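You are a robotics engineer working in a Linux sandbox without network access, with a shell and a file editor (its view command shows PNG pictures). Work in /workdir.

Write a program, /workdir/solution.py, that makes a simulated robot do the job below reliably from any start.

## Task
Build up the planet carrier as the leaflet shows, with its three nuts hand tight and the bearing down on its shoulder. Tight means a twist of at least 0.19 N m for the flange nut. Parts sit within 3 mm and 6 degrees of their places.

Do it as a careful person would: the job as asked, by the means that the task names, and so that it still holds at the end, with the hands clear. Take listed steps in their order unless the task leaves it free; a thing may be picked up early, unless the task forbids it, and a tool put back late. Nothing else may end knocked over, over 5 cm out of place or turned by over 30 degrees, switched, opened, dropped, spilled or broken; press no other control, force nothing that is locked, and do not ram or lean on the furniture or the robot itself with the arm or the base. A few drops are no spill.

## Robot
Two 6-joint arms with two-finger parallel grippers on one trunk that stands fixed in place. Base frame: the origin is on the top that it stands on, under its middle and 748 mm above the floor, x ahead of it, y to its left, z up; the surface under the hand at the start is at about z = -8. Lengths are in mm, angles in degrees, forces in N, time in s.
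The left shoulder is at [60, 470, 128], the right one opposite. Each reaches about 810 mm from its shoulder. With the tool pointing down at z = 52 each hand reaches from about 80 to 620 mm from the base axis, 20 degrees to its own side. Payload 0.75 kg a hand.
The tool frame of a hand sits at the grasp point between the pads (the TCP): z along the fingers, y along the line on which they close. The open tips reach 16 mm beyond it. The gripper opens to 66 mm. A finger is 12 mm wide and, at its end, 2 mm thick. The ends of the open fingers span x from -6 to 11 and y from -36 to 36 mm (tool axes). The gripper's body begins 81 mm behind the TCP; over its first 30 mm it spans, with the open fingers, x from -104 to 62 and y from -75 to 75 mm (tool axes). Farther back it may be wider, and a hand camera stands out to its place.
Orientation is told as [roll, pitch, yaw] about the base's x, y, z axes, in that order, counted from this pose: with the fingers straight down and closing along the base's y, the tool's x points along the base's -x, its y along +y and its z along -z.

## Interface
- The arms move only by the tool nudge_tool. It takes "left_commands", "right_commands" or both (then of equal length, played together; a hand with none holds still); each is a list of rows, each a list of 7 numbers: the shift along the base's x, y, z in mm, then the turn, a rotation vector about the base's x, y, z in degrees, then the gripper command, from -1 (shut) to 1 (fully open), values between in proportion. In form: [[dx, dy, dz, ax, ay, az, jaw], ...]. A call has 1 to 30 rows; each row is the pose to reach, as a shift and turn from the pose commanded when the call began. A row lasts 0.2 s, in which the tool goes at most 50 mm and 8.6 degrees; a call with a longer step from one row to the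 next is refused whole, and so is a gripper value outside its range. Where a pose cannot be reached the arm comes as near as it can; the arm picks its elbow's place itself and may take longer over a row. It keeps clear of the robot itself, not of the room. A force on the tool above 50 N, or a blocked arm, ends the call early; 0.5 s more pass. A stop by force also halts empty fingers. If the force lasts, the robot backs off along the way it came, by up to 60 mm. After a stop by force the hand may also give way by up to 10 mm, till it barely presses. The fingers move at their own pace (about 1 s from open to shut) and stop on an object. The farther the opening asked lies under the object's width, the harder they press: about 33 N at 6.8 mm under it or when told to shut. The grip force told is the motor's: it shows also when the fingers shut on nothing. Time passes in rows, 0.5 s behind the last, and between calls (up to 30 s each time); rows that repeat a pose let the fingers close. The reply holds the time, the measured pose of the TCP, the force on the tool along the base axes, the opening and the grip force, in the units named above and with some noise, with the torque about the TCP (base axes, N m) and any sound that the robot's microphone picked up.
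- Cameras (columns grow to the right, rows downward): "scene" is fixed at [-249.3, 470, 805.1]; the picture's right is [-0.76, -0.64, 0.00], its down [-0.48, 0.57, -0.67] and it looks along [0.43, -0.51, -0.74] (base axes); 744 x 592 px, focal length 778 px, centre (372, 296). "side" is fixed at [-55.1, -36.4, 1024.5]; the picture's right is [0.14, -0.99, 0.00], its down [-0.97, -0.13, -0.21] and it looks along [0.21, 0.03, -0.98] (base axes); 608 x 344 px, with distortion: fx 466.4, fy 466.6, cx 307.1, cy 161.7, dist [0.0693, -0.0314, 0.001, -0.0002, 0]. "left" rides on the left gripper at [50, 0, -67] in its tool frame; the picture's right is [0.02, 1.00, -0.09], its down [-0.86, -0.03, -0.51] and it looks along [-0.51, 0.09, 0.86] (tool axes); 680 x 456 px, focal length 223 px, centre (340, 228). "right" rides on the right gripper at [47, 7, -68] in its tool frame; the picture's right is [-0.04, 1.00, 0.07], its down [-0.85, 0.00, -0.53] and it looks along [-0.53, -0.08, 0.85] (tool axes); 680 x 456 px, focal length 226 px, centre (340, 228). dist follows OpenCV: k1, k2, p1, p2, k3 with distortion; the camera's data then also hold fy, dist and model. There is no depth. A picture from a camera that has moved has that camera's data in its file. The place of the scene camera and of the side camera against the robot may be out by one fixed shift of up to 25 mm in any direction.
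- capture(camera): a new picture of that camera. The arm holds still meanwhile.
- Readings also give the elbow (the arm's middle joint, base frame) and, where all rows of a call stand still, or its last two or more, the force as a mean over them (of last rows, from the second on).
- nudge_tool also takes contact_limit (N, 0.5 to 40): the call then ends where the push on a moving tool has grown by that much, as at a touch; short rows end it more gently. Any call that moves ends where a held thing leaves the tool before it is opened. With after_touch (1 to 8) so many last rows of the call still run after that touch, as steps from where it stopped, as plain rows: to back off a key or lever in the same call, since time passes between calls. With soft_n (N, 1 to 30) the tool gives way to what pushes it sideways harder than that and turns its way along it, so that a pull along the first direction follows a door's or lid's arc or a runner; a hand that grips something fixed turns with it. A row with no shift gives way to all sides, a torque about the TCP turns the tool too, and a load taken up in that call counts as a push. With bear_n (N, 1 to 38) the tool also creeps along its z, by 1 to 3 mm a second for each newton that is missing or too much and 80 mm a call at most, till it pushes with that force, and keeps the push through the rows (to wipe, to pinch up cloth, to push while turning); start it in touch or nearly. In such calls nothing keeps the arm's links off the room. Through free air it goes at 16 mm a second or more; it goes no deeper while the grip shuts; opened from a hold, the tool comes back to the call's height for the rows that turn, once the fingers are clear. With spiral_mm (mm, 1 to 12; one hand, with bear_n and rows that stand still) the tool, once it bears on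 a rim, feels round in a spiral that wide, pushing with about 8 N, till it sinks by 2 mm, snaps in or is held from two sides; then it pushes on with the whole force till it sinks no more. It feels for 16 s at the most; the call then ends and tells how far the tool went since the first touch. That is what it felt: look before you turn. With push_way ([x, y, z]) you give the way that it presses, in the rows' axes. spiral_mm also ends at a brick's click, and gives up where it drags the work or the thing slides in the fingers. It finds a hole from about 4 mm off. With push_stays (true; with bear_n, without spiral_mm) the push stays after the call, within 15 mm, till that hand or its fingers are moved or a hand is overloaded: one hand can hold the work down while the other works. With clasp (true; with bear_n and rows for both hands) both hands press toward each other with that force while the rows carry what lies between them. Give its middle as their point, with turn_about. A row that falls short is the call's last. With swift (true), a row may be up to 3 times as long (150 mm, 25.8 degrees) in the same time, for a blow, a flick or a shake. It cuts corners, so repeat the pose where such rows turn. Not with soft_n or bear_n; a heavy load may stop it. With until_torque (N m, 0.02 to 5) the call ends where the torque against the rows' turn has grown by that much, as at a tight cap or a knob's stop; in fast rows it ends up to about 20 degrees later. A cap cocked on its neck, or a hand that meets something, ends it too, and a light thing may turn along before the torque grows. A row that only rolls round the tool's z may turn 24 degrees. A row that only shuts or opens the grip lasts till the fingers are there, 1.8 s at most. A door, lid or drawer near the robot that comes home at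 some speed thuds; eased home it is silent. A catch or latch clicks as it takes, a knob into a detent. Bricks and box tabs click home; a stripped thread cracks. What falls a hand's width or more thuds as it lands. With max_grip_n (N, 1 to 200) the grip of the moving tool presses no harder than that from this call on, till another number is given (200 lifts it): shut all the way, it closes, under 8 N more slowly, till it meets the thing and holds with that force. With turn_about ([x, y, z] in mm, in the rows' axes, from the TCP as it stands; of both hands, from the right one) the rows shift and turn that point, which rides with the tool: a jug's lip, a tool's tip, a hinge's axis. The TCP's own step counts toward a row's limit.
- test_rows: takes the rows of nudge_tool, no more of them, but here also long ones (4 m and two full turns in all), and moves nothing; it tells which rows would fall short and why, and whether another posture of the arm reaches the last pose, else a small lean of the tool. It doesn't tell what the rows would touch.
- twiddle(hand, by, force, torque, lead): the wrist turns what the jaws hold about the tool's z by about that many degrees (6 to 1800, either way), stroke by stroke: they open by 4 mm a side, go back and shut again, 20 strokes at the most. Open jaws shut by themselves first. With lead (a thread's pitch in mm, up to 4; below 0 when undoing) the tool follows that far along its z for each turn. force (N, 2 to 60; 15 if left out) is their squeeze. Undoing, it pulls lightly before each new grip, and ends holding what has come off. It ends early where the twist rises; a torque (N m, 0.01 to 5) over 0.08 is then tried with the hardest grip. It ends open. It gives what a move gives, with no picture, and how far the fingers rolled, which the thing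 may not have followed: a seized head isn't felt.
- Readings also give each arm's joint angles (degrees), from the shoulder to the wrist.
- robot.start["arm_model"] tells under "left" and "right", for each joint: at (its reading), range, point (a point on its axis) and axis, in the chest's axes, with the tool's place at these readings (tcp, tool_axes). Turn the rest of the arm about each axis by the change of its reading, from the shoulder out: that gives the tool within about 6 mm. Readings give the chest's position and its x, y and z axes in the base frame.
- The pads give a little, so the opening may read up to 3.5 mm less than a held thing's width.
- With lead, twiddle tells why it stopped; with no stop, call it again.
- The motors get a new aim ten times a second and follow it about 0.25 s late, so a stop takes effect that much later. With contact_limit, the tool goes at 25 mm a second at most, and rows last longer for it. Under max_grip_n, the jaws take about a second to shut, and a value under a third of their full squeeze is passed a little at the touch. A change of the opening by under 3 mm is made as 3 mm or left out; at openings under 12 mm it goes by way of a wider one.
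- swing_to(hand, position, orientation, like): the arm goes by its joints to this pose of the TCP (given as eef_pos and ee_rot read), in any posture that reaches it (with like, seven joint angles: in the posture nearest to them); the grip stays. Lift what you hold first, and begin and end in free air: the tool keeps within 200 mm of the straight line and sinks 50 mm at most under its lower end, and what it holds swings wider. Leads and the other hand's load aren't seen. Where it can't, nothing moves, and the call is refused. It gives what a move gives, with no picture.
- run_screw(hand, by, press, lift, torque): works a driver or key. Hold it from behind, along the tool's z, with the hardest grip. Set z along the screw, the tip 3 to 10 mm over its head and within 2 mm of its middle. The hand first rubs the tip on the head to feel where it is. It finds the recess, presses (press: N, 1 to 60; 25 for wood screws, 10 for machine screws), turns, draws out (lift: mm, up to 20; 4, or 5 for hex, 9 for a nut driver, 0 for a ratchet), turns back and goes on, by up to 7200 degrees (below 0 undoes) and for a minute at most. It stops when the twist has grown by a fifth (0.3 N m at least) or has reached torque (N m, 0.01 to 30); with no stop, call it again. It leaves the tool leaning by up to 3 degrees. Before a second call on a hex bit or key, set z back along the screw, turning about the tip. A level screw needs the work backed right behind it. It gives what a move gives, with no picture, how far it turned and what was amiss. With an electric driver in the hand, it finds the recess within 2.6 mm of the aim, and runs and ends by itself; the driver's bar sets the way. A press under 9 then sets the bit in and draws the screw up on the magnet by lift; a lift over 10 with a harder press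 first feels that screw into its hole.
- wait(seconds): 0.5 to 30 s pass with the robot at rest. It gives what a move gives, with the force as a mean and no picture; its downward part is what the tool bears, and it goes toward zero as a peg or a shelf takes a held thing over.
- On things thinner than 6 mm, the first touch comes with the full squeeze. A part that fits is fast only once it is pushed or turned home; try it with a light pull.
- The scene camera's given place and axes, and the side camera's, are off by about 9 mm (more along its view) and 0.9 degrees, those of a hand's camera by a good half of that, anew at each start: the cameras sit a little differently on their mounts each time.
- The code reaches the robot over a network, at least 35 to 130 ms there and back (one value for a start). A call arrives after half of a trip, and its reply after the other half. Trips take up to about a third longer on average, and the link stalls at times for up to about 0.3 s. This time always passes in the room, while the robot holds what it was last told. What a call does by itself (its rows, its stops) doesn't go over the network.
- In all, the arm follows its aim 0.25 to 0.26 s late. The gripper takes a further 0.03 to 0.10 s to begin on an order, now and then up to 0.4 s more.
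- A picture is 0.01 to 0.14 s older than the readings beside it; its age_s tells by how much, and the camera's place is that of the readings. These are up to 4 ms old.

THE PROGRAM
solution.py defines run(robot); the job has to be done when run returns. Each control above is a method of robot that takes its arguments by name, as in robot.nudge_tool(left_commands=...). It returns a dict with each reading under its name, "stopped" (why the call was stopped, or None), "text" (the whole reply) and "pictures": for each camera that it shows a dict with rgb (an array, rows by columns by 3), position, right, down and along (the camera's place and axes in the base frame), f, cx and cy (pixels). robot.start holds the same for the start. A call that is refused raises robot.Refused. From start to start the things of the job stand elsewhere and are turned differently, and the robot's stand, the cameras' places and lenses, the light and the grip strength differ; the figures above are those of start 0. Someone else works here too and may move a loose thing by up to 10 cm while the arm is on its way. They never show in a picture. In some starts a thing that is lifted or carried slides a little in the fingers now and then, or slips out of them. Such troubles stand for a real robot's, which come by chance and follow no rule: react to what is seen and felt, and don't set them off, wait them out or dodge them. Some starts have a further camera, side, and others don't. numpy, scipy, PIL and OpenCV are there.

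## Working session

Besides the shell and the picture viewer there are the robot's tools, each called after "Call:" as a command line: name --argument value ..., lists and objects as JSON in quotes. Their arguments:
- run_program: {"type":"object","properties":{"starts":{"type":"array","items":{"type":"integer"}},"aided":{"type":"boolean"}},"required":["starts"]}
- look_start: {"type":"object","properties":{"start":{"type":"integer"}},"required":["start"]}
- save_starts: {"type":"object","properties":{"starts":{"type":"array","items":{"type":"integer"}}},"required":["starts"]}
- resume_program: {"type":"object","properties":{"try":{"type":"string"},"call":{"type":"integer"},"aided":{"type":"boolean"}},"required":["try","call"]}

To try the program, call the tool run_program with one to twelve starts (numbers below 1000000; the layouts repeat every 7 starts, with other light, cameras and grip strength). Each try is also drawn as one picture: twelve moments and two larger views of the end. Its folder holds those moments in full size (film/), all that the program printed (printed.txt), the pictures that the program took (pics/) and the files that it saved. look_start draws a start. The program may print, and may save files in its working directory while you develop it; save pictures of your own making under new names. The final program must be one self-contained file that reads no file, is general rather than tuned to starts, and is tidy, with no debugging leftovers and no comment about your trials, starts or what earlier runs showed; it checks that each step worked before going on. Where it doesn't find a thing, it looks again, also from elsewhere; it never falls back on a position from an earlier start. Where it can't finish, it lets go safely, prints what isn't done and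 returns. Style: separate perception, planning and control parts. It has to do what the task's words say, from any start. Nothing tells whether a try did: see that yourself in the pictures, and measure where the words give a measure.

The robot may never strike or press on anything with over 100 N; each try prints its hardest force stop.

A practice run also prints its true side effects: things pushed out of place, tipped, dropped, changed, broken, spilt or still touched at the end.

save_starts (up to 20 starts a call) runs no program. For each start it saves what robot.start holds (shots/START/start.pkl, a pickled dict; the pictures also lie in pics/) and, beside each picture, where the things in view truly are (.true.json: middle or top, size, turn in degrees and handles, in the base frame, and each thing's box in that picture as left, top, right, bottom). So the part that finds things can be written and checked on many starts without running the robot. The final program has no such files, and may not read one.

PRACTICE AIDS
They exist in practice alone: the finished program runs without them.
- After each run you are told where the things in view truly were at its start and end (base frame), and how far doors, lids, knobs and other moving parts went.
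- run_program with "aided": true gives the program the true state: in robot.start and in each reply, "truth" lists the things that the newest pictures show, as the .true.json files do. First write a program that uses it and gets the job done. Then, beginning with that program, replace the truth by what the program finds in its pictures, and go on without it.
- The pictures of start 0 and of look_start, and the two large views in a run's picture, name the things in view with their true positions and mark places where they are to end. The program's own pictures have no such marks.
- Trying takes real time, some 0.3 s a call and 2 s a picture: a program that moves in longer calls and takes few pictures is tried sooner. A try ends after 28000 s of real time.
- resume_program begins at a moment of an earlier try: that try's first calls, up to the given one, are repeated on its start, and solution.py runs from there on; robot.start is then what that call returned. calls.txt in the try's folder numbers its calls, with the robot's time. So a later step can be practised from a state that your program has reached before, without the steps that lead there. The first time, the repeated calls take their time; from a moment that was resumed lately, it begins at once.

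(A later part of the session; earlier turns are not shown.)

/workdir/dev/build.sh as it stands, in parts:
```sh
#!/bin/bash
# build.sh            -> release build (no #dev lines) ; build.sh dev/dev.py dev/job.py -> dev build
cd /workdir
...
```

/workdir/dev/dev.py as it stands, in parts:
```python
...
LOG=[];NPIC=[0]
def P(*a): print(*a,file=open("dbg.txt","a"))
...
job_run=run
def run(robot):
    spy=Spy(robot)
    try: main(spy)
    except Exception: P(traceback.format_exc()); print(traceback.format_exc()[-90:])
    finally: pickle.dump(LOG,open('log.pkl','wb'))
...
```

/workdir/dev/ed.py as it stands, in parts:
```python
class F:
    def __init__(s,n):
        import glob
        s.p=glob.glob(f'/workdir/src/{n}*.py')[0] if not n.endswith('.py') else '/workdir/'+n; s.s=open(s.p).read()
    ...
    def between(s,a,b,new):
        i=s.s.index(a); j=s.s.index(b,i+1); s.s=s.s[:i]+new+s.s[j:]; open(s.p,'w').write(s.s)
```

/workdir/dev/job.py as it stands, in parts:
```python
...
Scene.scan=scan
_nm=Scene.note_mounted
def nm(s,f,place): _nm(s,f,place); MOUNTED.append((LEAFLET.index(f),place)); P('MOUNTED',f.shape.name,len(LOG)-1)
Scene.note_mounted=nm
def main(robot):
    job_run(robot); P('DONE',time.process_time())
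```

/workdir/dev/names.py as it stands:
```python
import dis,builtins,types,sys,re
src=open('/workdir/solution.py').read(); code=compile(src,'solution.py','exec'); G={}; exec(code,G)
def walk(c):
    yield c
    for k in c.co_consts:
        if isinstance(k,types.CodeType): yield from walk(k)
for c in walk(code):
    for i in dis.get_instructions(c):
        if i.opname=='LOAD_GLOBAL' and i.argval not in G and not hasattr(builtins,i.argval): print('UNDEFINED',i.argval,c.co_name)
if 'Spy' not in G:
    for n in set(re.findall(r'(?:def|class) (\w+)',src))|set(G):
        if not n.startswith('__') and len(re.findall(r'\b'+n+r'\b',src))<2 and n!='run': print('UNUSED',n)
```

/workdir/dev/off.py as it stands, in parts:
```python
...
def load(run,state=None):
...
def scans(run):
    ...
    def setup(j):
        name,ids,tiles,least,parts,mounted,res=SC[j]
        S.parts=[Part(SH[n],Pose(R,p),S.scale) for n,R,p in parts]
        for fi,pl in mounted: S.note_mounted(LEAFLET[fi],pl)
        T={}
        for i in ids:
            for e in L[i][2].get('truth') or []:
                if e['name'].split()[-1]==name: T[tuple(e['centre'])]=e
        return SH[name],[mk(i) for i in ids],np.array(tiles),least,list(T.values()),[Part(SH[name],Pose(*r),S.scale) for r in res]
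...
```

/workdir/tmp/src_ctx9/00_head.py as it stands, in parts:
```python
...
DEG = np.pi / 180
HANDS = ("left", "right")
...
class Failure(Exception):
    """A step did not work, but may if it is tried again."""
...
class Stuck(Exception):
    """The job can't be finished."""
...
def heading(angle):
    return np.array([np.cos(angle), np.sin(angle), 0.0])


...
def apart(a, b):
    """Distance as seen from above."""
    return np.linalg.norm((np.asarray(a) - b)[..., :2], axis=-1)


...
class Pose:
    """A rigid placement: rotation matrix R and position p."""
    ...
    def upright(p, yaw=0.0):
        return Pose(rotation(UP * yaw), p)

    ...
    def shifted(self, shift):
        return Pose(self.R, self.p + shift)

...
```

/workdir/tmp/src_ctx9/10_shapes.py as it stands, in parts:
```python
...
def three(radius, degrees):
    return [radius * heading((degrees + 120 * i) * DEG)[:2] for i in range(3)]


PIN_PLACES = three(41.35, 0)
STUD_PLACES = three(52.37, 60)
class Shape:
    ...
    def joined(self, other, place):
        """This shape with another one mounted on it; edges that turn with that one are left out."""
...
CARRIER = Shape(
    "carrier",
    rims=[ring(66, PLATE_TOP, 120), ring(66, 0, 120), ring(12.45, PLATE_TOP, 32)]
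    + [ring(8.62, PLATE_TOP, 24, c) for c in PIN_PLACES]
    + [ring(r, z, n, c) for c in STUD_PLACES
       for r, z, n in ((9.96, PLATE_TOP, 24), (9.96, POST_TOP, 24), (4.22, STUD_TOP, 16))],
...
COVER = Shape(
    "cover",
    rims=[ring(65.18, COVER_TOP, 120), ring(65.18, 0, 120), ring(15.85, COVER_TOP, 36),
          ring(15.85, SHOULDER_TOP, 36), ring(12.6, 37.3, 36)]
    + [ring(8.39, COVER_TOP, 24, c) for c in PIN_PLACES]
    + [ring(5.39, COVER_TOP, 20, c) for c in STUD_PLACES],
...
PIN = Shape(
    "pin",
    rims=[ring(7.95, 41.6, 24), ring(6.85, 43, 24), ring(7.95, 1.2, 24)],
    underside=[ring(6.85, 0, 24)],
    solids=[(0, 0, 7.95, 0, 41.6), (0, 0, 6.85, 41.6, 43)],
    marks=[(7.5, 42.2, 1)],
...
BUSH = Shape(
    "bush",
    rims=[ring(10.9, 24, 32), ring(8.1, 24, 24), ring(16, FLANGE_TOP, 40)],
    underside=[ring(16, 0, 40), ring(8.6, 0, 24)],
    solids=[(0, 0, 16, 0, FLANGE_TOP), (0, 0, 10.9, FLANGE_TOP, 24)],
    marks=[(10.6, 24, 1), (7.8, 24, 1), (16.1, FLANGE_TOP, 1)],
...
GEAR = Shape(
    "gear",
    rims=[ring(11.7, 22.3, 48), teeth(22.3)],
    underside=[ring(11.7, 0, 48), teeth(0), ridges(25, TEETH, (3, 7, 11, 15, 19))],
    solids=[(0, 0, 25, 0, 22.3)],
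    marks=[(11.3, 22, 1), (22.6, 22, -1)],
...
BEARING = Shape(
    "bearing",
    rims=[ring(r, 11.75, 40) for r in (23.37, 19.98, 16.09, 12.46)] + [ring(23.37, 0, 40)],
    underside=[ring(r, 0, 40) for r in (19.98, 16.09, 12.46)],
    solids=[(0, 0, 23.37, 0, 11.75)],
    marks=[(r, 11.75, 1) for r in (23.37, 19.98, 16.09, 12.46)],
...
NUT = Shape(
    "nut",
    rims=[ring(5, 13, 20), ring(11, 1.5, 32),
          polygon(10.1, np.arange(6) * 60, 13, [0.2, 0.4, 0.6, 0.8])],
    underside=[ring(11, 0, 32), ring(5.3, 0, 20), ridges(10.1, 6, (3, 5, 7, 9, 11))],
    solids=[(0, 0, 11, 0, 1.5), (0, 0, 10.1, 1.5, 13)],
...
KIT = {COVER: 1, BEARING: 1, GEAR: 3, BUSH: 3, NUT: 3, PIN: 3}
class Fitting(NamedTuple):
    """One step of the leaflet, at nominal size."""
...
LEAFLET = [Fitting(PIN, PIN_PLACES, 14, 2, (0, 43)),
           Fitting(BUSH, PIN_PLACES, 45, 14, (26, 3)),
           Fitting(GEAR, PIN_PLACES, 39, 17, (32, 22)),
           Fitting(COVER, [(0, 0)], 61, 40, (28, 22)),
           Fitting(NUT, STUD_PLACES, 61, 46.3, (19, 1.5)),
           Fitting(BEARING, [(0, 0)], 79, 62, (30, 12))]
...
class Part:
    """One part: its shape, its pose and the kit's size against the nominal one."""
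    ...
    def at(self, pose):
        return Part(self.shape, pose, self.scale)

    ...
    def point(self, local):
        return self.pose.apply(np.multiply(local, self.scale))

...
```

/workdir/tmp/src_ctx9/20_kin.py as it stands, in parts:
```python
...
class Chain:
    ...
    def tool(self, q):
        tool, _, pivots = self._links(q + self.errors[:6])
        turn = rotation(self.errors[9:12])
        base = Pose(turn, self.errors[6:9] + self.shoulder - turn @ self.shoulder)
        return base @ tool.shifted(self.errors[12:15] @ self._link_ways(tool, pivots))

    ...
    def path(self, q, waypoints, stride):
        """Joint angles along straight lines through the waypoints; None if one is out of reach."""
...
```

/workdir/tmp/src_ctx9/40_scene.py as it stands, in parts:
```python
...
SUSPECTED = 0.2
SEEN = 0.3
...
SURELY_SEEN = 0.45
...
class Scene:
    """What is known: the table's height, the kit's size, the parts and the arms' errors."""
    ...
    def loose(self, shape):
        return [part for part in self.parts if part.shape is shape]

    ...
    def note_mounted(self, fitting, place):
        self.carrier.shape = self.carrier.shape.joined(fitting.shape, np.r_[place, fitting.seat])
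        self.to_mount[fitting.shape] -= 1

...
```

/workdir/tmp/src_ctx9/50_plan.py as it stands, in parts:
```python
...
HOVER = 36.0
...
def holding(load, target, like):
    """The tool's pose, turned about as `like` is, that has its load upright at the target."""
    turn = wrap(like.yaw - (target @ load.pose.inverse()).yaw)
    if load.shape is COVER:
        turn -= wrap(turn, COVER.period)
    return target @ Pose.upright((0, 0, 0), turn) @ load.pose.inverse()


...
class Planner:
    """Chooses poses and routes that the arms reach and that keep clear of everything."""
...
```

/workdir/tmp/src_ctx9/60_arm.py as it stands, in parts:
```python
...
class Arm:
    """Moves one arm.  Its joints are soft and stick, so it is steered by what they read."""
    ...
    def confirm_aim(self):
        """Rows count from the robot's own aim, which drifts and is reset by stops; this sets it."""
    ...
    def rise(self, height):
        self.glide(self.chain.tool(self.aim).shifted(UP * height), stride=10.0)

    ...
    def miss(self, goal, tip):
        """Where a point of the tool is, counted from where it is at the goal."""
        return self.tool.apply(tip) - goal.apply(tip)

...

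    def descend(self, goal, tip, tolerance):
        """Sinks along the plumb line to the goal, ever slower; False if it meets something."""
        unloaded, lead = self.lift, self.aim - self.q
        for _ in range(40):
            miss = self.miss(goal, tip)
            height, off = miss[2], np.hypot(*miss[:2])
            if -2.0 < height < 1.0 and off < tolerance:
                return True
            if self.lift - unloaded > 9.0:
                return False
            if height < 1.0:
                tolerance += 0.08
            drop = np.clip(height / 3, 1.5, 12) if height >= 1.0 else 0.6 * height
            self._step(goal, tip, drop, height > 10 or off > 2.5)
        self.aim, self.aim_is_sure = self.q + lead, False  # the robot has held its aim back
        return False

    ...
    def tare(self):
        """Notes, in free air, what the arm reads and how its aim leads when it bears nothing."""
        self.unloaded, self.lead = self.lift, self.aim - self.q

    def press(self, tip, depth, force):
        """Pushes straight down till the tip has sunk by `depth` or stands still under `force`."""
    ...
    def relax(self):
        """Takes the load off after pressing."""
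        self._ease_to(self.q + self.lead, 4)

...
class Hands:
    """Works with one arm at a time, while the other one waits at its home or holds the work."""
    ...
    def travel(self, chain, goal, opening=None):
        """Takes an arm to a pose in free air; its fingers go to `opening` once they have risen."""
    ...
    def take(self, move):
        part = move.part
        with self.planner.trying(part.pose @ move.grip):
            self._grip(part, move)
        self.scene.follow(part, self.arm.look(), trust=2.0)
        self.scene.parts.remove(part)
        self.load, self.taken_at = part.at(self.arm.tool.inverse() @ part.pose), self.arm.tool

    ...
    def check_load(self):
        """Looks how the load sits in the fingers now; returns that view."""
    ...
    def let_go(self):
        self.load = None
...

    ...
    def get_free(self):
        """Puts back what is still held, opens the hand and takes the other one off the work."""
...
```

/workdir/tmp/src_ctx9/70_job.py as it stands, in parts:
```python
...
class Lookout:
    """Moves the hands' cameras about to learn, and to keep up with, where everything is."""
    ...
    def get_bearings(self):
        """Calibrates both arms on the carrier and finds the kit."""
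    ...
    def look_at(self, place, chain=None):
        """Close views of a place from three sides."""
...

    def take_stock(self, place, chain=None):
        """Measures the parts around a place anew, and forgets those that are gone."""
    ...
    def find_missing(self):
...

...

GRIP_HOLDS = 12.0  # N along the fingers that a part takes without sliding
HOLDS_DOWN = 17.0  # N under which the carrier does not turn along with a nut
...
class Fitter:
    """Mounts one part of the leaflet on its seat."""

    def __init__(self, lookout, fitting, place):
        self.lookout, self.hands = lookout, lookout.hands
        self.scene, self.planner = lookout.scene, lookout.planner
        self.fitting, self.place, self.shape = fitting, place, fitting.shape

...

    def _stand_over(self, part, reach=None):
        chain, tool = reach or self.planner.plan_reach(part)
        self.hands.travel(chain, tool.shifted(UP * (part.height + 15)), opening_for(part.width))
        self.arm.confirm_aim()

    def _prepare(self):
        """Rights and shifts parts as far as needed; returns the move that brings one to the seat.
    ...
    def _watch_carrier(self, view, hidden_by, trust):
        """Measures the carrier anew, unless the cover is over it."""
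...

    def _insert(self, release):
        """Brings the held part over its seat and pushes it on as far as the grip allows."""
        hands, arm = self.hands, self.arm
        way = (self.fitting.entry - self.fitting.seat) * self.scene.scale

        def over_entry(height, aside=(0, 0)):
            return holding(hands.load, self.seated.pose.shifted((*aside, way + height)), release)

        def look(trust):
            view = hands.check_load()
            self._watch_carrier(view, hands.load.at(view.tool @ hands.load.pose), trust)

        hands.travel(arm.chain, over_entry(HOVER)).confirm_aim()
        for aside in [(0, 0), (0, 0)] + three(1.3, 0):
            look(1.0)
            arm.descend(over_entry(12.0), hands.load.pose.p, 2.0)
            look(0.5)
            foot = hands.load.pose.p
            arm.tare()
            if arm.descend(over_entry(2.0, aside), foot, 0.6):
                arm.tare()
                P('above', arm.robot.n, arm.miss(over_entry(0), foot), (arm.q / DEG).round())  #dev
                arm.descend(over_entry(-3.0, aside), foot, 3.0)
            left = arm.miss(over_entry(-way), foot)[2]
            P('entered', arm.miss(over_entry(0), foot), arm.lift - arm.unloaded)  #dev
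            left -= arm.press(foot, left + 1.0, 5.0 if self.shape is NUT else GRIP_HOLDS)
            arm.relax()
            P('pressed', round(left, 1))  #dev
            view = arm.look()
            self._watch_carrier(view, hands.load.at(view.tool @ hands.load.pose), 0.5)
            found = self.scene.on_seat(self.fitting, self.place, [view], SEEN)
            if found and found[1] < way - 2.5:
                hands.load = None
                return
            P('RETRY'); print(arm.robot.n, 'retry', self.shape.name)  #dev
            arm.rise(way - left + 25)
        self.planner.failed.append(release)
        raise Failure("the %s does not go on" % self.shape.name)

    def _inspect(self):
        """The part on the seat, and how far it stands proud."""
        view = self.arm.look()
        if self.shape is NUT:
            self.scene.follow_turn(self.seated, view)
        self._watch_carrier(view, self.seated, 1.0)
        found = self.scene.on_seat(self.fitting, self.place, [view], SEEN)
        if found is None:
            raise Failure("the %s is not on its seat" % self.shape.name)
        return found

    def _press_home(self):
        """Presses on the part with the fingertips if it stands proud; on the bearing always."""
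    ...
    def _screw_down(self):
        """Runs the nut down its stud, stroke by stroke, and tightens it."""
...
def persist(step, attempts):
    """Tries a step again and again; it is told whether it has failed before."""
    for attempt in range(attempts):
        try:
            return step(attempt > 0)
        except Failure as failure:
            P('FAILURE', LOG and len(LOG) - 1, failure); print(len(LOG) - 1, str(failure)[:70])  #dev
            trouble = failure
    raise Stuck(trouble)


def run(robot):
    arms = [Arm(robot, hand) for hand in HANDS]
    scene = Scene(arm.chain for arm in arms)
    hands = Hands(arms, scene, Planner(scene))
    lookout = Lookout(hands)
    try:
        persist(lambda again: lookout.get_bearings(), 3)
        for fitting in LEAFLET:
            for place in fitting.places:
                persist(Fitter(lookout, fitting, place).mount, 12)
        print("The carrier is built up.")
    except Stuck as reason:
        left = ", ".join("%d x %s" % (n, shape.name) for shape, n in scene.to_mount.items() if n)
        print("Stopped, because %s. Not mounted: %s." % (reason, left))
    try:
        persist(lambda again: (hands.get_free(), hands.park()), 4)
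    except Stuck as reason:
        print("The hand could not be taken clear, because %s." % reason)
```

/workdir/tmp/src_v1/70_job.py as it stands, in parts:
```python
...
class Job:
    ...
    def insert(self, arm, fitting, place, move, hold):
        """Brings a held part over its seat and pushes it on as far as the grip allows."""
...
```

```bash
cd /workdir && cat src/50_plan.py; cat dev/drop.py
```

```text
# ==================================================================================================
# Planning
# ==================================================================================================

HOVER = 36.0
FINGER_ROOM = 14.0
GRIP_TURNS = np.radians(np.arange(0, 360, 10))
STEEPNESS = 2.4
AROUND = ring(1.0, 0.0, 12)[0]
SLIGHTLY_OPEN, WIDE_OPEN = 4.0, 66.0
PAD = np.array([3.0, 0.0, 11.0])  # midway between the pads' ends, in tool axes
PAD_ON_AXIS = PAD * UP
LEANS = np.radians(np.arange(-56, 57, 8))
FINGER_SECTIONS = np.array([(-70, -32, 24, 8, 40), (-40, -22, 20, 5, 26), (-10, -11, 14, 2, 12),
                            (16, -2, 9, 0, 2)], float)  # z, then the spans in x and in y


def finger_points():
    layers = []
    for z in np.linspace(-70, 16, 15):
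        x0, x1, y0, y1 = (np.interp(z, FINGER_SECTIONS[:, 0], c) for c in FINGER_SECTIONS.T[1:])
        layers.append(box_points(np.linspace(x0, x1, 5), np.linspace(y0, y1, 3), [z]))
    return np.vstack(layers)


FINGER_POINTS = finger_points()
BODY_POINTS = np.vstack([
    box_points(np.linspace(-104, 62, 7), np.linspace(-75, 75, 7), (-81, -110)),
    box_points((-140, -50, 0, 50), (-50, 0, 50), (-145,)),
    box_points((-50, 0, 50), (-50, 0, 50), (-200,)),
    box_points((35, 55, 75), (-22, 0, 22), (-58, -90))])


def gripper_points(opening):
    finger = FINGER_POINTS + (0, opening / 2, 0)
    return np.vstack([finger, finger * (1, -1, 1), BODY_POINTS])


def gap(points, columns):
    """The least distance of the points from upright columns (x, y, radius, top)."""
    beside = np.hypot(points[:, :1] - columns[:, 0], points[:, 1:2] - columns[:, 1]) - columns[:, 2]
    return np.maximum(beside, points[:, 2:] - columns[:, 3]).min(initial=np.inf)


def opening_for(width):
    return min(width + FINGER_ROOM, WIDE_OPEN)


def pinching(point, yaw, lean=0.0, pad=PAD):
    """The tool with its pads at a point, or a little above it if they lean."""
    tool = tool_pose((0, 0, 0), yaw, lean)
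    return tool.shifted(point + 5 * abs(lean) * UP - tool.apply(pad))


def grips(part, lean):
    """The poses in which the tool can stand around an upright part."""
    pad = PAD_ON_AXIS if part.shape is NUT and not lean else PAD
    return [pinching(part.point(part.shape.pinch), part.pose.yaw + turn, lean, pad)
            for turn in (GRIP_TURNS[::6] if part.shape is NUT else GRIP_TURNS)]


def odd_grips(part, lean):
    """The poses in which the tool can pinch a part, however that lies.

    Each comes with the width between the pads, and with whether the part keeps its turn in them.
    """
    axis, length, pinches = part.pose.R[:, 2], part.shape.height, []
    if part.is_upright:
        yield from ((tool, part.width, True) for tool in grips(part, lean))
    else:
        across = [rotation(axis * turn) @ heading(azimuth(axis) + np.pi / 2) for turn in GRIP_TURNS]
        pinches = [(line, width * part.scale, part.point(UP * height), True)
                   for line in across for width, height in part.shape.pinches]
        pinches += [(way * axis, length * part.scale, part.middle, True) for way in (1, -1)]
    for line in map(heading, GRIP_TURNS):
        spread = (part.skin - part.middle) @ line
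        midway = part.middle + line * (spread.max() + spread.min()) / 2
        pinches.append((line, np.ptp(spread), midway, False))
    for line, width, point, is_firm in pinches:
        if abs(line[2]) < np.sin(26 * DEG):
            tool = tool_pose((0, 0, 0), azimuth(line) - np.pi / 2, roll=np.arcsin(line[2]))
            tool = tool.stepped(np.r_[0, 0, 0, line * lean])
            tool = tool.shifted(point - 1.5 * UP - tool.apply(PAD))
            points = tool.apply(gripper_points(width + 2))
            rise = max(part.skin[:, 2].min() + 1 - points[:, 2].min(), 0.0)
            if rise < 4.5 and not part.hides(points + UP * rise, tool.apply(-1e4 * UP), 0.0).any():
                yield tool.shifted(UP * rise), width, is_firm


def setting_down(load, place, yaw, lean):
    """The tool's pose in which its load just touches the table at a place."""
    tool = tool_pose((0, 0, 0), yaw, lean)
    placed = load.at(tool @ load.pose)
    return tool.shifted(place - np.r_[placed.middle[:2], placed.skin[:, 2].min()])


def holding(load, target, like):
    """The tool's pose, turned about as `like` is, that has its load upright at the target."""
    turn = wrap(like.yaw - (target @ load.pose.inverse()).yaw)
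    if load.shape is COVER:
        turn -= wrap(turn, COVER.period)
    return target @ Pose.upright((0, 0, 0), turn) @ load.pose.inverse()


def sag(chain, tool):
    """The shift by which the aim must lie above a pose that the tool is to reach in free air."""
    return UP * apart(tool.p, chain.shoulder) / 28


def home(chain):
    position = np.array([190.0, 0.62 * chain.shoulder[1], 200.0])
    return tool_pose(position, azimuth(position - chain.shoulder))


def way_home(chain, tool):
    """Waypoints from a pose anywhere, as high as the arm gets, so as to pass over the leaflet."""
    def highest(pose):
        raised = (pose.shifted(UP * rise) for rise in np.arange(345 - pose.p[2], 0, -10))
        return next((high for high in raised if chain.reaches_easily(high)), pose)

    return [highest(tool), highest(home(chain)), home(chain)]


class Move(NamedTuple):
    """How an arm takes a part and where it lets go."""
    chain: Chain
    part: Part
    width: float  # of the part between the pads
    opening: float  # of the fingers as they come down
    grip: Pose  # of the tool, in the part's axes
    release: Pose  # of the tool


class Rescue(NamedTuple):
    """A way to take a part that can't be mounted as it lies, and to tip it before letting go."""
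    merit: float
    tool: Pose
    width: float
    opening: float
    lean: float  # of the tool as it lets go
    rest: float  # the part's tilt after that, in degrees


class Planner:
    """Chooses poses and routes that the arms reach and that keep clear of everything."""

    def __init__(self, scene):
        self.scene = scene
        shoulders = [chain.shoulder[:2] for chain in scene.chains]
        self.stand = np.vstack([MAST] + [SHOULDER + (*xy, 0, 0) for xy in shoulders])
        self.open_table = np.vstack([xy + 200 * AROUND[:, :2] for xy in shoulders])
        self.failed = []

    @contextlib.contextmanager
    def trying(self, tool):
        """If what is done within this fails, poses like the given one count less from then on."""
        try:
            yield
        except Failure:
            self.failed.append(tool)
            raise

    def _mistrust(self, tool):
        return sum(12.0 for other in self.failed if apart(tool.p, other.p) < 15
                   and np.linalg.norm(tool.step_to(other)[3:]) < 25 * DEG)

    # ---- room ------------------------------------------------------------------------------------

    def _columns(self, ignore=(), above=-np.inf):
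        parts = [part.columns() for part in self.scene.parts if part not in ignore]
        columns = np.vstack([np.zeros((0, 4))] + parts)
        return columns[columns[:, 3] > above]

    def _inside(self, points):
        """How far points keep from the unseen room.

        The table is free around the arms and where parts have been; beyond, things may rise like a
        steep board.
        """
        free = [part.pose.p + (part.radius + 30) * AROUND for part in self.scene.parts]
        free = np.vstack([self.open_table] + [points[:, :2] for points in free])
        hull = self.open_table = cv2.convexHull(np.float32(free))[:, 0]
        outward = unit(np.roll(hull, -1, axis=0) - hull) @ [[0, -1], [1, 0]]
        beyond = (points[:, :2] @ outward.T - (hull @ outward.T).max(axis=0)).max(axis=1)
        for chain in self.scene.chains:
            beyond = np.minimum(beyond, apart(points, chain.shoulder) - 255)
        return (points[:, 2] - self.scene.table) / STEEPNESS - beyond

    def clearance(self, tool, opening, columns=None):
        """The gripper's least distance from the parts, the robot's stand and the unseen room."""
        points = tool.apply(gripper_points(opening))
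        columns = np.vstack([self.stand, self._columns() if columns is None else columns])
        near = (columns[:, 3] > points[:, 2].min()) & (apart(columns[:, :3], tool.p) < 330)
        return min(gap(points, columns[near]), self._inside(points).min(),
                   tool.apply(BODY_POINTS)[:, 2].min() - self.scene.table - 4)

    def free_spots(self, part):
        """Roomy places on the table, those first that lie on a short way to the carrier."""
        spots = box_points(np.arange(50, 260, 15), np.arange(-330, 331, 15), [self.scene.table])
        columns = np.vstack([self._columns([part]), self.stand + (0, 0, 30, 0)])
        room = (apart(spots[:, None, :2], columns[:, :2]) - columns[:, 2]).min(axis=1)
        room = np.minimum(room, self._inside(spots)) - part.radius
        way = apart(spots, part.pose.p) + 2 * apart(spots, self.scene.carrier.pose.p)
        chosen = []
        for i in np.argsort(way - 8 * np.minimum(room, 45)):
            if room[i] > 14 and all(apart(spots[i], other) > 45 for other in chosen):
                chosen.append(spots[i])
        return chosen[:8]

    # ---- views -----------------------------------------------------------------------------------

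    def viewpoint(self, chain, target, height, turn=0.0, lean=0.0, roll=0.0):
        """A tool pose whose camera sees `target`; `turn` counts from the way the arm points."""
        yaw = azimuth(target[:2] - chain.shoulder[:2]) + turn
        tool = tool_pose((0, 0, self.scene.table + height), yaw, lean, roll)
        camera = tool @ chain.mount()
        sight = camera.R @ (0, -0.35, 1)
        seen = camera.p + sight * (self.scene.table - camera.p[2]) / sight[2]
        return tool.shifted(np.r_[target[:2] - seen[:2], 0])

    def first_safe(self, chain, choices):
        """A list of the first of the poses that the arm can safely take, if there is one."""
        safe = (tool for tool in choices if self.clearance(tool, WIDE_OPEN) > 12
                and chain.reaches_easily(tool.shifted(sag(chain, tool))))
        return list(itertools.islice(safe, 1))

    def calibration_poses(self, chain):
        """Views of the carrier in which each wrist joint takes several angles."""
        target = self.scene.carrier.pose.p
        variants = itertools.cycle([(140, 5, 0), (108, -8, 14), (120, 20, -14), (105, 0, 0),
                                    (128, 16, 16), (112, -6, -16)])
        for turn, (height, lean, roll) in zip(np.linspace(-120, 120, 18), variants):
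            yield from self.first_safe(chain, (
                self.viewpoint(chain, target, height + more, turn * DEG, lean * DEG, roll * DEG)
                for more in (0, 20)))

    def survey_poses(self, chain, targets, turn, lowest):
        """For each target the lowest safe view from right above it, if there is one."""
        for target in targets:
            yield from self.first_safe(chain, (
                self.viewpoint(chain, target, height, (turn + more) * DEG, 12 * DEG)
                for height in range(lowest, 231, 30) for more in (0, 25, -25, 50, -50, 80, -80)))

    # ---- routes ----------------------------------------------------------------------------------

    def route(self, chain, q, goal, opening, load, stride):
        """Joint angles up, across and down to the goal, in an arc around the mast if need be."""
        points, floor = gripper_points(opening), 95.0
        if load:
            points = np.vstack([points, load.skin])
            floor = max([part.height for part in self.scene.parts[1:]] + [15]) + 15
        best, best_clearance, goal = None, -np.inf, goal.shifted(sag(chain, goal))
        lines = (chain.path(q, between + [goal], stride) for between in ([], [home(chain)]))
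        for line, lift, bulge in itertools.product(filter(None, lines), (0, 60), (0, 35, 80)):
            tools = [chain.tool(angles) for angles in [q] + line]
            arc = bulge * np.sin(np.linspace(0, np.pi, len(tools)))
            tools = [tool.shifted(out * heading(azimuth(tool.p)) - sag(chain, tool))
                     for tool, out in zip(tools, arc)]
            tools = self._raised(tools, points, floor + lift)
            aims = [tool.shifted(sag(chain, tool)) for tool in tools]
            path = chain.path(q, aims + [goal], 1.3 * stride)
            clearances = [self.clearance(tool, opening) for tool in tools]
            if path and min(clearances) > best_clearance + 2:
                best, best_clearance = path, min(clearances)
                if best_clearance > min(14, clearances[0], clearances[-1]) - 2:
                    break
        if best is None:
            raise NoWay("the arm has no way there")
        return best

    def _raised(self, tools, points, floor):
        """The poses at heights that take the given points of the tool over everything."""
        columns, heights = self._columns(), []
        for tool in tools:
            placed = tool.apply(points)
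            near = apart(placed[:, None, :2], columns[:, :2]) - columns[:, 2] < 20
            over = np.where(near, columns[:, 3] + 28, -np.inf)
            needed = np.maximum(over.max(axis=1, initial=self.scene.table + floor),
                                placed[:, 2] + STEEPNESS * (6 - self._inside(placed)))
            heights.append(tool.p[2] + (needed - placed[:, 2]).max())
        places = np.array([tool.p for tool in tools])
        heights = np.maximum(heights, places[[0, -1], 2].min())
        heights[[0, -1]] = np.maximum(heights[[0, -1]], places[[0, -1], 2])
        along = np.cumsum(np.r_[0, apart(places[1:], places[:-1])])
        heights = (heights - np.abs(along[:, None] - along)).max(axis=1)
        return [tool.shifted(UP * (z - tool.p[2])) for tool, z in zip(tools, heights)]

    # ---- grips -----------------------------------------------------------------------------------

    @staticmethod
    def _ease(chain, tool):
        """How easily the arm comes down to a pose; -inf if it doesn't."""
        q = chain.solve(tool) if apart(tool.p, chain.shoulder) < 750 else None
        above = None if q is None else chain.solve(tool.shifted(UP * 90), q)
        if (above is None or above[2] < 32 * DEG or q[4] < 20 * DEG or above[4] < 12 * DEG
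                or max(abs(q[5]), abs(above[5])) > 160 * DEG):
            return -np.inf
        return -abs(q[5]) * (10 if apart(tool.p, chain.shoulder) < 220 else 1)

    def _rate(self, chain, tools, width, ignore):
        """How good each pose is for the tool to come down to; -inf for those that won't do."""
        columns = self._columns(ignore)
        rooms = [self.clearance(tool, opening_for(width), columns) for tool in tools]
        return np.array([min(room, 9.0) + self._ease(chain, tool) - self._mistrust(tool)
                         if room > 2 else -np.inf for tool, room in zip(tools, rooms)])

    def plan_reach(self, part):
        """The arm and the pose that suit best to stand upright around a part."""
        tools = grips(part, 0.0)
        merits = np.array([self._rate(chain, tools, part.width, ()) for chain in self.scene.chains])
        if merits.max() == -np.inf:
            raise Failure("no hand can get at the %s" % part.shape.name)
        i, j = best_index(merits)
        return self.scene.chains[i], tools[j]

    def plan_mounting(self, parts, seated):
        """How one of the parts gets from where it stands onto the seat; None if none does."""
        parts = [part for part in parts if part.shape is seated.shape and part.is_upright]
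        for lean in np.radians([0] if seated.shape is NUT else [0, 8, -8]) if parts else ():
            releases, best, best_merit = grips(seated, lean), None, -np.inf
            for chain in self.scene.chains:
                ends = self._rate(chain, releases, seated.width, parts)
                for part in parts if ends.max() > -np.inf else ():
                    tools = grips(part, lean)
                    merits = np.add.outer(self._rate(chain, tools, part.width, [part]), ends)
                    merits -= apart(part.pose.p, seated.pose.p) / 50
                    if part.shape is COVER:
                        turns = np.subtract.outer(GRIP_TURNS, GRIP_TURNS)
                        merits[np.abs(wrap(turns, COVER.period)) > DEG] = -np.inf
                    i, j = best_index(merits)
                    if merits[i, j] > best_merit:
                        best_merit = merits[i, j]
                        best = Move(chain, part, part.width, opening_for(part.width),
                                    part.pose.inverse() @ tools[i], releases[j])
            if best:
                return best
        return None

    # ---- parts that can't be mounted from where they are -----------------------------------------

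    def plan_rescue(self, part, seated):
        """How a part gets to stand at a better place, or a step toward that; None if it can't."""
        spots = self.free_spots(part)
        if part.shape is seated.shape:
            spots = [spot for spot in spots if self._mounts_from(part, spot, seated)]
        if part.is_upright:
            spots = [spot for spot in spots if np.linalg.norm(spot - part.pose.p) > 12]
        reaches = functools.lru_cache(None)(lambda chain, tool: self._ease(chain, tool) > -np.inf)
        options = list(itertools.product(self.scene.chains, self._rescues(part)))
        options.sort(key=lambda pair: apart(pair[0].shoulder, part.pose.p) / 100 - pair[1].merit)
        hopeless = set()
        for chain, (_, tool, width, opening, lean, rest) in options:
            if not reaches(chain, tool):
                continue
            load = part.at(tool.inverse() @ part.pose)
            kind = (chain, lean, rest, setting_down(load, np.zeros(3), 0.0, lean).p[2] // 4)
            if kind not in hopeless:
                release = self._release(chain, part, load, width, lean, spots)
                if release:
                    return Move(chain, part, width, opening, load.pose.inverse(), release)
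                hopeless.add(kind)
        return None

    def _mounts_from(self, part, spot, seated):
        pose, part.pose = part.pose, Pose.upright(spot)
        move = self.plan_mounting([part], seated)
        part.pose = pose
        return move is not None

    def _rescues(self, part):
        columns = self._columns([part], above=part.skin[:, 2].min() + 3)
        for lean in LEANS[2:-2]:
            for tool, width, is_firm in odd_grips(part, lean):
                openings = np.minimum(width + np.array([FINGER_ROOM, 9.0, 5.0]), WIDE_OPEN)
                margin, opening = max((self._margin(part, tool, width, opening, columns), opening)
                                      for opening in openings)
                if margin < 0.5:
                    continue
                merit = (2 * margin - 6 * abs(tool.R[2, 1]) - 5 * lean ** 2 - width / 10
                         + 30 * is_firm - self._mistrust(tool))
                axis = tool.R.T @ part.pose.R[:, 2]
                for final in LEANS:
                    tilt = np.arccos(np.clip(-axis @ (-np.sin(final), 0, np.cos(final)), -1, 1))
                    rest, fall = part.shape.settling(tilt / DEG)
                    cost = 5 * final ** 2 + (rest + fall) / 9
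                    yield Rescue(merit - cost, tool, width, opening, final, rest)

    def _margin(self, part, tool, width, opening, columns):
        """By how much the open fingers may stray as they come straight down to a grip."""
        if part.hides(tool.apply(gripper_points(opening)), tool.p + 1e4 * UP, 1.0).any():
            return 0.0
        return min(self.clearance(tool, opening, columns), 1 + (opening - width) / 4)

    def _release(self, chain, part, load, width, lean, spots):
        """The best pose to let go of a load at the first spot that has one, or None."""
        for spot in spots:
            tools = [setting_down(load, spot, yaw * DEG, lean) for yaw in range(0, 360, 20)]
            merits = self._rate(chain, tools, width, [part])
            for i in np.argsort(-merits):
                if merits[i] > -np.inf and self._can_go_on(part, tools[i] @ load.pose):
                    return tools[i]
        return None

    def _can_go_on(self, part, pose):
        """Whether a part let go in a pose stands then, or can be taken from its head's side."""
        if part.shape.settling(pose.tilt / DEG)[0] in (0, 180):
            return True
        pinch = np.r_[part.at(pose).point(part.shape.pinch)[:2], self.scene.table + part.radius]
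        tools = [pinching(pinch, azimuth(way * pose.R[:, 2]), way * 40 * DEG) for way in (1, -1)]
        return any(self._rate(chain, tools, part.width, [part]).max() > -np.inf
                   for chain in self.scene.chains)

    # ---- screwing --------------------------------------------------------------------------------

    def roll_range(self, chain, q, opening):
        """The angles between which the last joint can roll without the gripper meeting anything."""
        ends = []
        for way in (-1, 1):
            end = q[5]
            for angle in np.arange(q[5], way * 166 * DEG, way * 5 * DEG):
                if self.clearance(chain.tool(np.r_[q[:5], angle]), opening) < 2:
                    break
                end = angle
            ends.append(end)
        return ends

    def plan_steadying(self, nut):
        """An arm and its pose to press on the cover, and the other arm and its pose at a nut."""
        best, best_room = None, 12.0
        for helper, chain in itertools.permutations(self.scene.chains):
            twists = list(self._twists(chain, nut))
            for press in self._presses(helper, nut):
                columns = np.insert(press.apply(gripper_points(SLIGHTLY_OPEN)), 2, 0.0, axis=1)
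                for tool, swept in twists:
                    room = gap(swept, columns)
                    if room > best_room:
                        best, best_room = ((helper, press), (chain, tool)), room
        if best is None:
            raise Failure("there is no room for a second hand at the carrier")
        P('steady', best_room, (best[0][0].solve(best[0][1]) / DEG).round(), (best[1][0].solve(best[1][1]) / DEG).round())  #dev
        return best

    def _twists(self, chain, nut):
        """Poses from which an arm can turn a nut a little, with the points that its hand sweeps."""
        for tool in grips(nut, 0.0):
            ends = [tool, tool.stepped(np.r_[0, 0, 0, -15 * DEG * UP])]
            if self._rate(chain, ends, nut.width, ()).min() > -np.inf:
                yield tool, np.vstack([end.apply(gripper_points(36.0)) for end in ends])

    def _presses(self, chain, nut):
        """Poses with the fingertips just over the cover's rim, the hand leaning away from a nut."""
        carrier, tools = self.scene.carrier, []
        for point in ring(0.8 * carrier.radius, nut.pose.p[2] + 14, 18, carrier.pose.p[:2])[0]:
            ways = azimuth(point - chain.shoulder) + np.radians([-70, -50, -30, 30, 50, 70])
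            for way, turn in itertools.product(ways, np.radians([0, 50, -50, 100, -100])):
                if (nut.pose.p - point) @ heading(way) > 45:
                    tool = tool_pose((0, 0, 0), way, -60 * DEG) @ Pose.upright((0, 0, 0), turn)
                    tools.append(tool.shifted(point - tool.apply(PAD)))
        return list(itertools.compress(tools, self._rate(chain, tools, 0.0, ()) > -np.inf))
# dev only: lets parts go in mid-carry, to exercise the recovery
DROP=dict(on=False,rng=None)
_ins=Fitter._insert
def ins(s,release):
    if DROP['rng'] is None: DROP['rng']=np.random.default_rng(int(abs(s.scene.scale)*1e7)%100000)
    DROP['on']=not getattr(s,'dropped',False) and DROP['rng'].random()<0.35
    s.dropped=True
    try: return _ins(s,release)
    finally: DROP['on']=False
Fitter._insert=ins
_fol=Arm.follow
def fol(s,path):
    if not DROP['on']: return _fol(s,path)
    DROP['on']=False
    k=int(DROP['rng'].integers(min(5,len(path)-2),len(path)-1)); path=(path+path[-1:]*3)[:k+3]
    if len(path)>28: _fol(s,path[:-20]); k-=len(path)-20; path=path[-20:]
    inner=s.robot.nudge_tool
    class R:
        Refused=s.robot.Refused
        @staticmethod
        def nudge_tool(**o):
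            for row in o[s.hand+'_commands'][k:]: row[6]=min(1,2*(s.opening+18)/66-1)
            return inner(**o)
    keep,s.robot=s.robot,R
    try: s._send(path)
    finally: s.robot=keep
    P('DROP',len(LOG)-1,s.chain.tool(path[k]).p)
    raise Failure('dev drop')
Arm.follow=fol
```

```bash
cd /workdir && cat > tmp/e90.py <<'E'
import sys; sys.path.insert(0,'dev')
from ed import F
f=F('10')
f('''    return [radius * heading((degrees + 120 * i) * DEG)[:2] for i in range(3)]''',
  '''    return [tuple(radius * heading((degrees + 120 * i) * DEG)[:2]) for i in range(3)]''')
f('''    """One step of the leaflet, at nominal size."""
    shape: Shape
    places: list  # where on the carrier these parts go
''','''    """How one part is mounted, at nominal size."""
    shape: Shape
    place: tuple  # where on the carrier it goes
''')
f('''LEAFLET = [Fitting(PIN, PIN_PLACES, 14, 2, (0, 43)),
           Fitting(BUSH, PIN_PLACES, 45, 14, (26, 3)),
           Fitting(GEAR, PIN_PLACES, 39, 17, (32, 22)),
           Fitting(COVER, [(0, 0)], 61, 40, (28, 22)),
           Fitting(NUT, STUD_PLACES, 61, 46.3, (19, 1.5)),
           Fitting(BEARING, [(0, 0)], 79, 62, (30, 12))]
''','''LEAFLET = [*(Fitting(PIN, place, 14, 2, (0, 43)) for place in PIN_PLACES),
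           *(Fitting(BUSH, place, 45, 14, (26, 3)) for place in PIN_PLACES),
           *(Fitting(GEAR, place, 39, 17, (32, 22)) for place in PIN_PLACES),
           Fitting(COVER, (0, 0), 61, 40, (28, 22)),
           *(Fitting(NUT, place, 61, 46.3, (19, 1.5)) for place in STUD_PLACES),
           Fitting(BEARING, (0, 0), 79, 62, (30, 12))]
''')
f=F('40')
f('''        self.to_mount = dict(KIT)
''','''        self.mounted = []
''')
f.between('''    def missing(self):''','''    @property
    def carrier(self):''','''    def to_mount(self):
        return [fitting for fitting in LEAFLET if fitting not in self.mounted]

    def missing(self):
        """The kind of each part that is still to be mounted and whose place isn't known."""
        known = [thing.shape for thing in self.parts + self.mounted]
        return [shape for shape, count in KIT.items() for _ in range(count - known.count(shape))]

    def set_mounted(self, fittings):
        self.mounted, self.carrier.shape = fittings, CARRIER
        for shape, place, _, seat, _ in fittings:
            self.carrier.shape = self.carrier.shape.joined(shape, np.r_[place, seat])

''')
f('''    def seated(self, fitting, place):
        """The part as it is to sit on the carrier."""
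        pose = Pose.upright(self.carrier.point((*place, fitting.seat)), self.carrier.pose.yaw)
        return Part(fitting.shape, pose, self.scale)

    def on_seat(self, fitting, place, views, least):
        """The part that the views show on its counterpart and how far it stands proud, or None."""
        seated, big = self.seated(fitting, place), fitting.shape is COVER
''','''    def seated(self, fitting):
        """The part as it is to sit on the carrier."""
        foot = self.carrier.point((*fitting.place, fitting.seat))
        return Part(fitting.shape, Pose.upright(foot, self.carrier.pose.yaw), self.scale)

    def on_seat(self, fitting, views, least):
        """The part that the views show on its counterpart and how far it stands proud, or None."""
        seated, big = self.seated(fitting), fitting.shape is COVER
''')
f('''        return (part, proud) if score > least and proud < way - 0.5 else None
''','''        return (part, proud) if score > least and proud < way - 0.5 else None

    def check_stack(self, place, views):
        """Counts as lost what was mounted at a place and has been pulled off again."""
        for top in [fitting for fitting in self.mounted if fitting.place == place][::-1]:
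            self.set_mounted([fitting for fitting in self.mounted if fitting is not top])
            if self.on_seat(top, views, SUSPECTED):
                self.set_mounted(self.mounted + [top])
                return
            self.lost_at = self.seated(top).pose.p
''')
E
cat dev/ed.py; python3 tmp/e90.py; sed -n 108,152p src/40_scene.py
```

```text
class F:
    def __init__(s,n):
        import glob
        s.p=glob.glob(f'/workdir/src/{n}*.py')[0] if not n.endswith('.py') else '/workdir/'+n; s.s=open(s.p).read()
    def __call__(s,a,b):
        assert a in s.s,('MISSING',a)
        s.s=s.s.replace(a,b); open(s.p,'w').write(s.s)
    def between(s,a,b,new):
        i=s.s.index(a); j=s.s.index(b,i+1); s.s=s.s[:i]+new+s.s[j:]; open(s.p,'w').write(s.s)
        tipped.pose = tipped.pose.shifted(part.middle - tipped.middle)
        return part.at(tipped.pose.shifted(UP * self.relief.rises(tipped, self.NO_SHIFT)[0]))


class Scene:
    """What is known: the table's height, the kit's size, the parts and the arms' errors."""

    def __init__(self, chains):
        self.chains = list(chains)
        self.mounted = []
        self.lost_at = None
        self.reset()

    def reset(self):
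        self.table, self.scale, self.parts = -8.0, 1.0, []
        for chain in self.chains:
            chain.errors[:] = 0

    def loose(self, shape):
        return [part for part in self.parts if part.shape is shape]

    def astray(self):
        """The loose parts that have fallen over or lie on something."""
        return [part for part in self.parts[1:]
                if not part.is_upright or part.pose.p[2] > self.table + 7]

    def neighbours(self, parts):
        return [other for other in self.parts[1:] if other not in parts
                and any(apart(other.middle, part.middle) < other.radius + 45 for part in parts)]

    def to_mount(self):
        return [fitting for fitting in LEAFLET if fitting not in self.mounted]

    def missing(self):
        """The kind of each part that is still to be mounted and whose place isn't known."""
        known = [thing.shape for thing in self.parts + self.mounted]
        return [shape for shape, count in KIT.items() for _ in range(count - known.count(shape))]

    def set_mounted(self, fittings):
        self.mounted, self.carrier.shape = fittings, CARRIER
        for shape, place, _, seat, _ in fittings:
            self.carrier.shape = self.carrier.shape.joined(shape, np.r_[place, seat])

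    @property
    def carrier(self):
```

```bash
cd /workdir && diff -rq src tmp/src_ctx9; grep -n "check_stack\|set_mounted" src/*.py
```

```text
Files src/10_shapes.py and tmp/src_ctx9/10_shapes.py differ
Files src/40_scene.py and tmp/src_ctx9/40_scene.py differ
src/40_scene.py:146:    def set_mounted(self, fittings):
src/40_scene.py:333:    def check_stack(self, place, views):
src/40_scene.py:336:            self.set_mounted([fitting for fitting in self.mounted if fitting is not top])
src/40_scene.py:338:                self.set_mounted(self.mounted + [top])
```

```bash
cd /workdir && cat > tmp/e91.py <<'E'
import sys; sys.path.insert(0,'dev')
from ed import F
f=F('60')
f('''    def descend(self, goal, tip, tolerance):''','''    def descend(self, goal, tip, tolerance, force=9.0):''')
f('''            if self.lift - unloaded > 9.0:''','''            if self.lift - unloaded > force:''')
f=F('70')
f('''GRIP_HOLDS = 12.0  # N along''','''LIGHT_TOUCH = 5.0  # N on a part's rim that don't tip it in the grip
GRIP_HOLDS = 12.0  # N along''')
f.between('''    def __init__(self, lookout, fitting, place):''','''    def _stand_over(''','''    def __init__(self, lookout, fitting):
        self.lookout, self.hands = lookout, lookout.hands
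        self.scene, self.planner = lookout.scene, lookout.planner
        self.fitting, self.shape = fitting, fitting.shape

    @property
    def arm(self):
        return self.hands.arm

    @property
    def seated(self):
        return self.scene.seated(self.fitting)

    def mount(self, again):
        if not (again and self._recover()):
            if self.scene.to_mount()[0] is not self.fitting:  # an earlier part has come off
                return
            move = self._prepare()
            self.hands.take(move)
            self._insert(move.release)
        if self.shape is NUT:
            self._screw_down()
        if not self.arm.asked_opening:
            self.hands.let_go()
            self.arm.rise((self.shape.height - self.shape.pinch[2]) * self.scene.scale + 22)
        self._press_home()
        self.scene.set_mounted(self.scene.mounted + [self.fitting])

    def _recover(self):
        """Looks how things stand after a failure; True if the part is on its seat all the same."""
        if not (self.arm or self.hands.helper):
            return False
        scene, trouble_at = self.scene, (self.arm or self.hands.helper).tool.p
        self.hands.get_free()
        views = self.lookout.take_stock(trouble_at)
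        seat = self.seated.pose.p
        if apart(trouble_at, seat) < 20 < apart(trouble_at, scene.lost_at):  # drawn off, put back
            self.lookout.find_missing()
            scene.check_stack(self.fitting.place, views)
        if self.shape not in scene.missing() or apart(scene.lost_at, seat) > 90:
            return False
        found = scene.on_seat(self.fitting, self.lookout.look_at(seat), SURELY_SEEN)
        if found:
            self._stand_over(found[0])
        return bool(found)

''')
f.between('''    def _insert(self, release):''','''    def _inspect(self):''','''    def _insert(self, release):
        """Brings the held part over its seat and pushes it on as far as the grip allows.

        One that lands on the rim is not pushed, but lifted and aimed anew.
        """
        hands, arm, is_nut = self.hands, self.arm, self.shape is NUT
        way = (self.fitting.entry - self.fitting.seat) * self.scene.scale

        def over_entry(height, aside=(0, 0)):
            return holding(hands.load, self.seated.pose.shifted((*aside, way + height)), release)

        def look(trust):
            view = hands.check_load()
            self._watch_carrier(view, hands.load.at(view.tool @ hands.load.pose), trust)

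        hands.travel(arm.chain, over_entry(HOVER)).confirm_aim()
        for attempt, aside in enumerate([(0, 0), (0, 0)] + three(1.3, 0)):
            look(1.0)
            arm.descend(over_entry(12.0), hands.load.pose.p, 2.0)
            look(0.5)
            foot = hands.load.pose.p
            arm.tare()
            if arm.descend(over_entry(2.0, aside), foot, 0.6):
                arm.tare()
                P('above', arm.robot.n, arm.miss(over_entry(0), foot), (arm.q / DEG).round())  #dev
                if is_nut or arm.descend(over_entry(-1.8, aside), foot, 3.0, LIGHT_TOUCH):
                    arm.descend(over_entry(-3.0, aside), foot, 3.0)
            depth = -arm.miss(over_entry(0.0), foot)[2]
            P('entered', arm.miss(over_entry(0), foot), arm.lift - arm.unloaded)  #dev
            if is_nut or depth > 0.8 - attempt:
                depth += arm.press(foot, way + 1.0 - depth, LIGHT_TOUCH if is_nut else GRIP_HOLDS)
            arm.relax()
            P('pressed', round(way - depth, 1))  #dev
            view = arm.look()
            self._watch_carrier(view, hands.load.at(view.tool @ hands.load.pose), 0.5)
            found = self.scene.on_seat(self.fitting, [view], SEEN)
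            if found and found[1] < way - 2.5:
                hands.load = None
                return
            P('RETRY'); print(arm.robot.n, 'retry', self.shape.name, round(depth, 1))  #dev
            arm.rise(depth + 25)
            if depth > 4.0:  # the part has given way in the grip
                break
        self.planner.failed.append(release)
        raise Failure("the %s does not go on" % self.shape.name)

''')
f('''self.scene.on_seat(self.fitting, self.place, [view], SEEN)''','''self.scene.on_seat(self.fitting, [view], SEEN)''')
f('''        except Failure as failure:
            P('FAILURE\'''','''        except (Failure, np.linalg.LinAlgError) as failure:
            P('FAILURE\'''')
f.between('''def run(robot):''','''    try:
        persist(lambda again: (hands.get_free()''','''def build_up(lookout):
    persist(lambda again: lookout.get_bearings(), 3)
    for _ in range(len(LEAFLET) + 8):
        persist(Fitter(lookout, lookout.scene.to_mount()[0]).mount, 12)
        if not lookout.scene.to_mount():
            return
    raise Stuck("parts keep coming off")


def run(robot):
    arms = [Arm(robot, hand) for hand in HANDS]
    scene = Scene(arm.chain for arm in arms)
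    hands = Hands(arms, scene, Planner(scene))
    try:
        build_up(Lookout(hands))
        print("The carrier is built up.")
    except Stuck as reason:
        left = ", ".join(fitting.shape.name for fitting in scene.to_mount())
        print("Stopped, because %s. Not mounted: %s." % (reason, left))
''')
f=F('dev/job.py')
f.between('_nm=Scene.note_mounted','def main','''_nm=Scene.set_mounted
def nm(s,fs): _nm(s,fs); MOUNTED[:]=[LEAFLET.index(f) for f in fs]; P('MOUNTED',fs and fs[-1].shape.name,len(LOG)-1,len(fs))
Scene.set_mounted=nm
''')
f=F('dev/off.py')
f("        for fi,pl in mounted: S.note_mounted(LEAFLET[fi],pl)\n","        S.set_mounted([LEAFLET[m if isinstance(m,int) else i] for i,m in enumerate(mounted)])\n")
E
python3 tmp/e91.py && dev/build.sh dev/dev.py dev/job.py && cat tmp/feas.py | sed -n 25,50p; cat dev/build.sh
```

```text
        S.parts.remove(m.part); ld=m.part.at(m.grip.inverse())
        p2=Pl.route(c,c.solve(g),m.release.shifted(UP*end),m.part.width,ld,20.); Q[c]=p2[-1]
        c2=min(Pl.clearance(c.tool(q),m.part.width) for q in p2); LM.append(lead(c,p1+p2+[c.solve(g),c.solve(m.release)],w))
        lean=round(180-g.tilt/DEG)
        if apart(g.p,c.shoulder)<230 and abs(c.solve(g)[5])>.2: out.append('{r%d q%d}'%(apart(g.p,c.shoulder),c.solve(g)[5]/DEG))
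        return '%s%s%s'%(nm[c],'/%d'%lean if lean else '', '(c%d,%d,r%d,%d)'%(c1,c2,len(p1),len(p2)) if min(c1,c2)<5 or max(len(p1),len(p2))>36 else '')
    for f in LEAFLET:
        out.append(f.shape.name)
        for pl in f.places:
            seated=S.seated(f,pl)
            if not S.loose(f.shape): out.append('none'); continue
            m=Pl.plan_mounting(S.loose(f.shape),seated)
            if m is None:
                m=next(filter(None,(Pl.plan_rescue(p,seated) for p in S.loose(f.shape))),None)
                if m is None: out.append('STUCK%s'%[p.pose.p[:2].tolist() for p in S.loose(f.shape)]); S.parts.remove(S.loose(f.shape)[0]); continue
                out.append('shift:'+go(m,36)+'o%d t%.0f'%(m.opening-m.width,(m.release@m.grip.inverse()).tilt/DEG)); m.part.pose=m.release@m.grip.inverse(); S.parts.append(m.part)
                m=Pl.plan_mounting(S.loose(f.shape),seated)
            out.append(go(m,36+(f.entry-f.seat)))
            if f.shape is NUT:
                a,b=Pl.roll_range(m.chain,m.chain.solve(m.release.shifted(UP*9)),30*S.scale); out[-1]+='[%d]'%((b-a)/DEG)
            S.note_mounted(f,pl)
    print(k,' '.join(out),'L%d %.0fs'%(min(LM),time.time()-t0),flush=True)
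#!/bin/bash
# build.sh            -> release build (no #dev lines) ; build.sh dev/dev.py dev/job.py -> dev build
cd /workdir
cat src/*.py | grep -v '#dev$' > dev/lib.py
if [ $# = 0 ]; then cp dev/lib.py solution.py; else cat src/*.py "$@" > solution.py; fi
python3 -B dev/names.py
```

```bash
cd /workdir && cat > dev/pull.py <<'E'
# dev only: fakes a pulled-out pin and failed pushes
_mount=Fitter.mount
FAKED=set()
def mount(s,again):
    i=LEAFLET.index(s.fitting)
    if i==2 and 'pin' not in FAKED:
        FAKED.add('pin'); s.scene.set_mounted(s.scene.mounted+[s.fitting]); return
    return _mount(s,again)
Fitter.mount=mount
_os=Scene.on_seat
def os_(s,f,views,least):
    r=_os(s,f,views,least); i=LEAFLET.index(f)
    if i in (4,5,7,9,11,13) and i not in FAKED and least==SEEN:
        FAKED.add(i); P('FAKE')
        if i==5:
            for p in s.loose(PIN): s.parts.remove(p)
        return None
    return r
Scene.on_seat=os_
E
dev/build.sh dev/dev.py dev/job.py dev/pull.py; tail -5 dev/dev.py
```

```text
    except Exception: P(traceback.format_exc()); print(traceback.format_exc()[-90:])
    finally: pickle.dump(LOG,open('log.pkl','wb'))
def savestate(J):
    S=J.scene
    pickle.dump(([(a.chain.errors,a.chain.told_mount.R,a.chain.told_mount.p,a.aim) for a in J.arms],S.table,S.scale,[(p.shape.name,p.pose.R,p.pose.p) for p in S.parts],J.arms[0].robot.start['arm_model']),open('state.pkl','wb'))
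```

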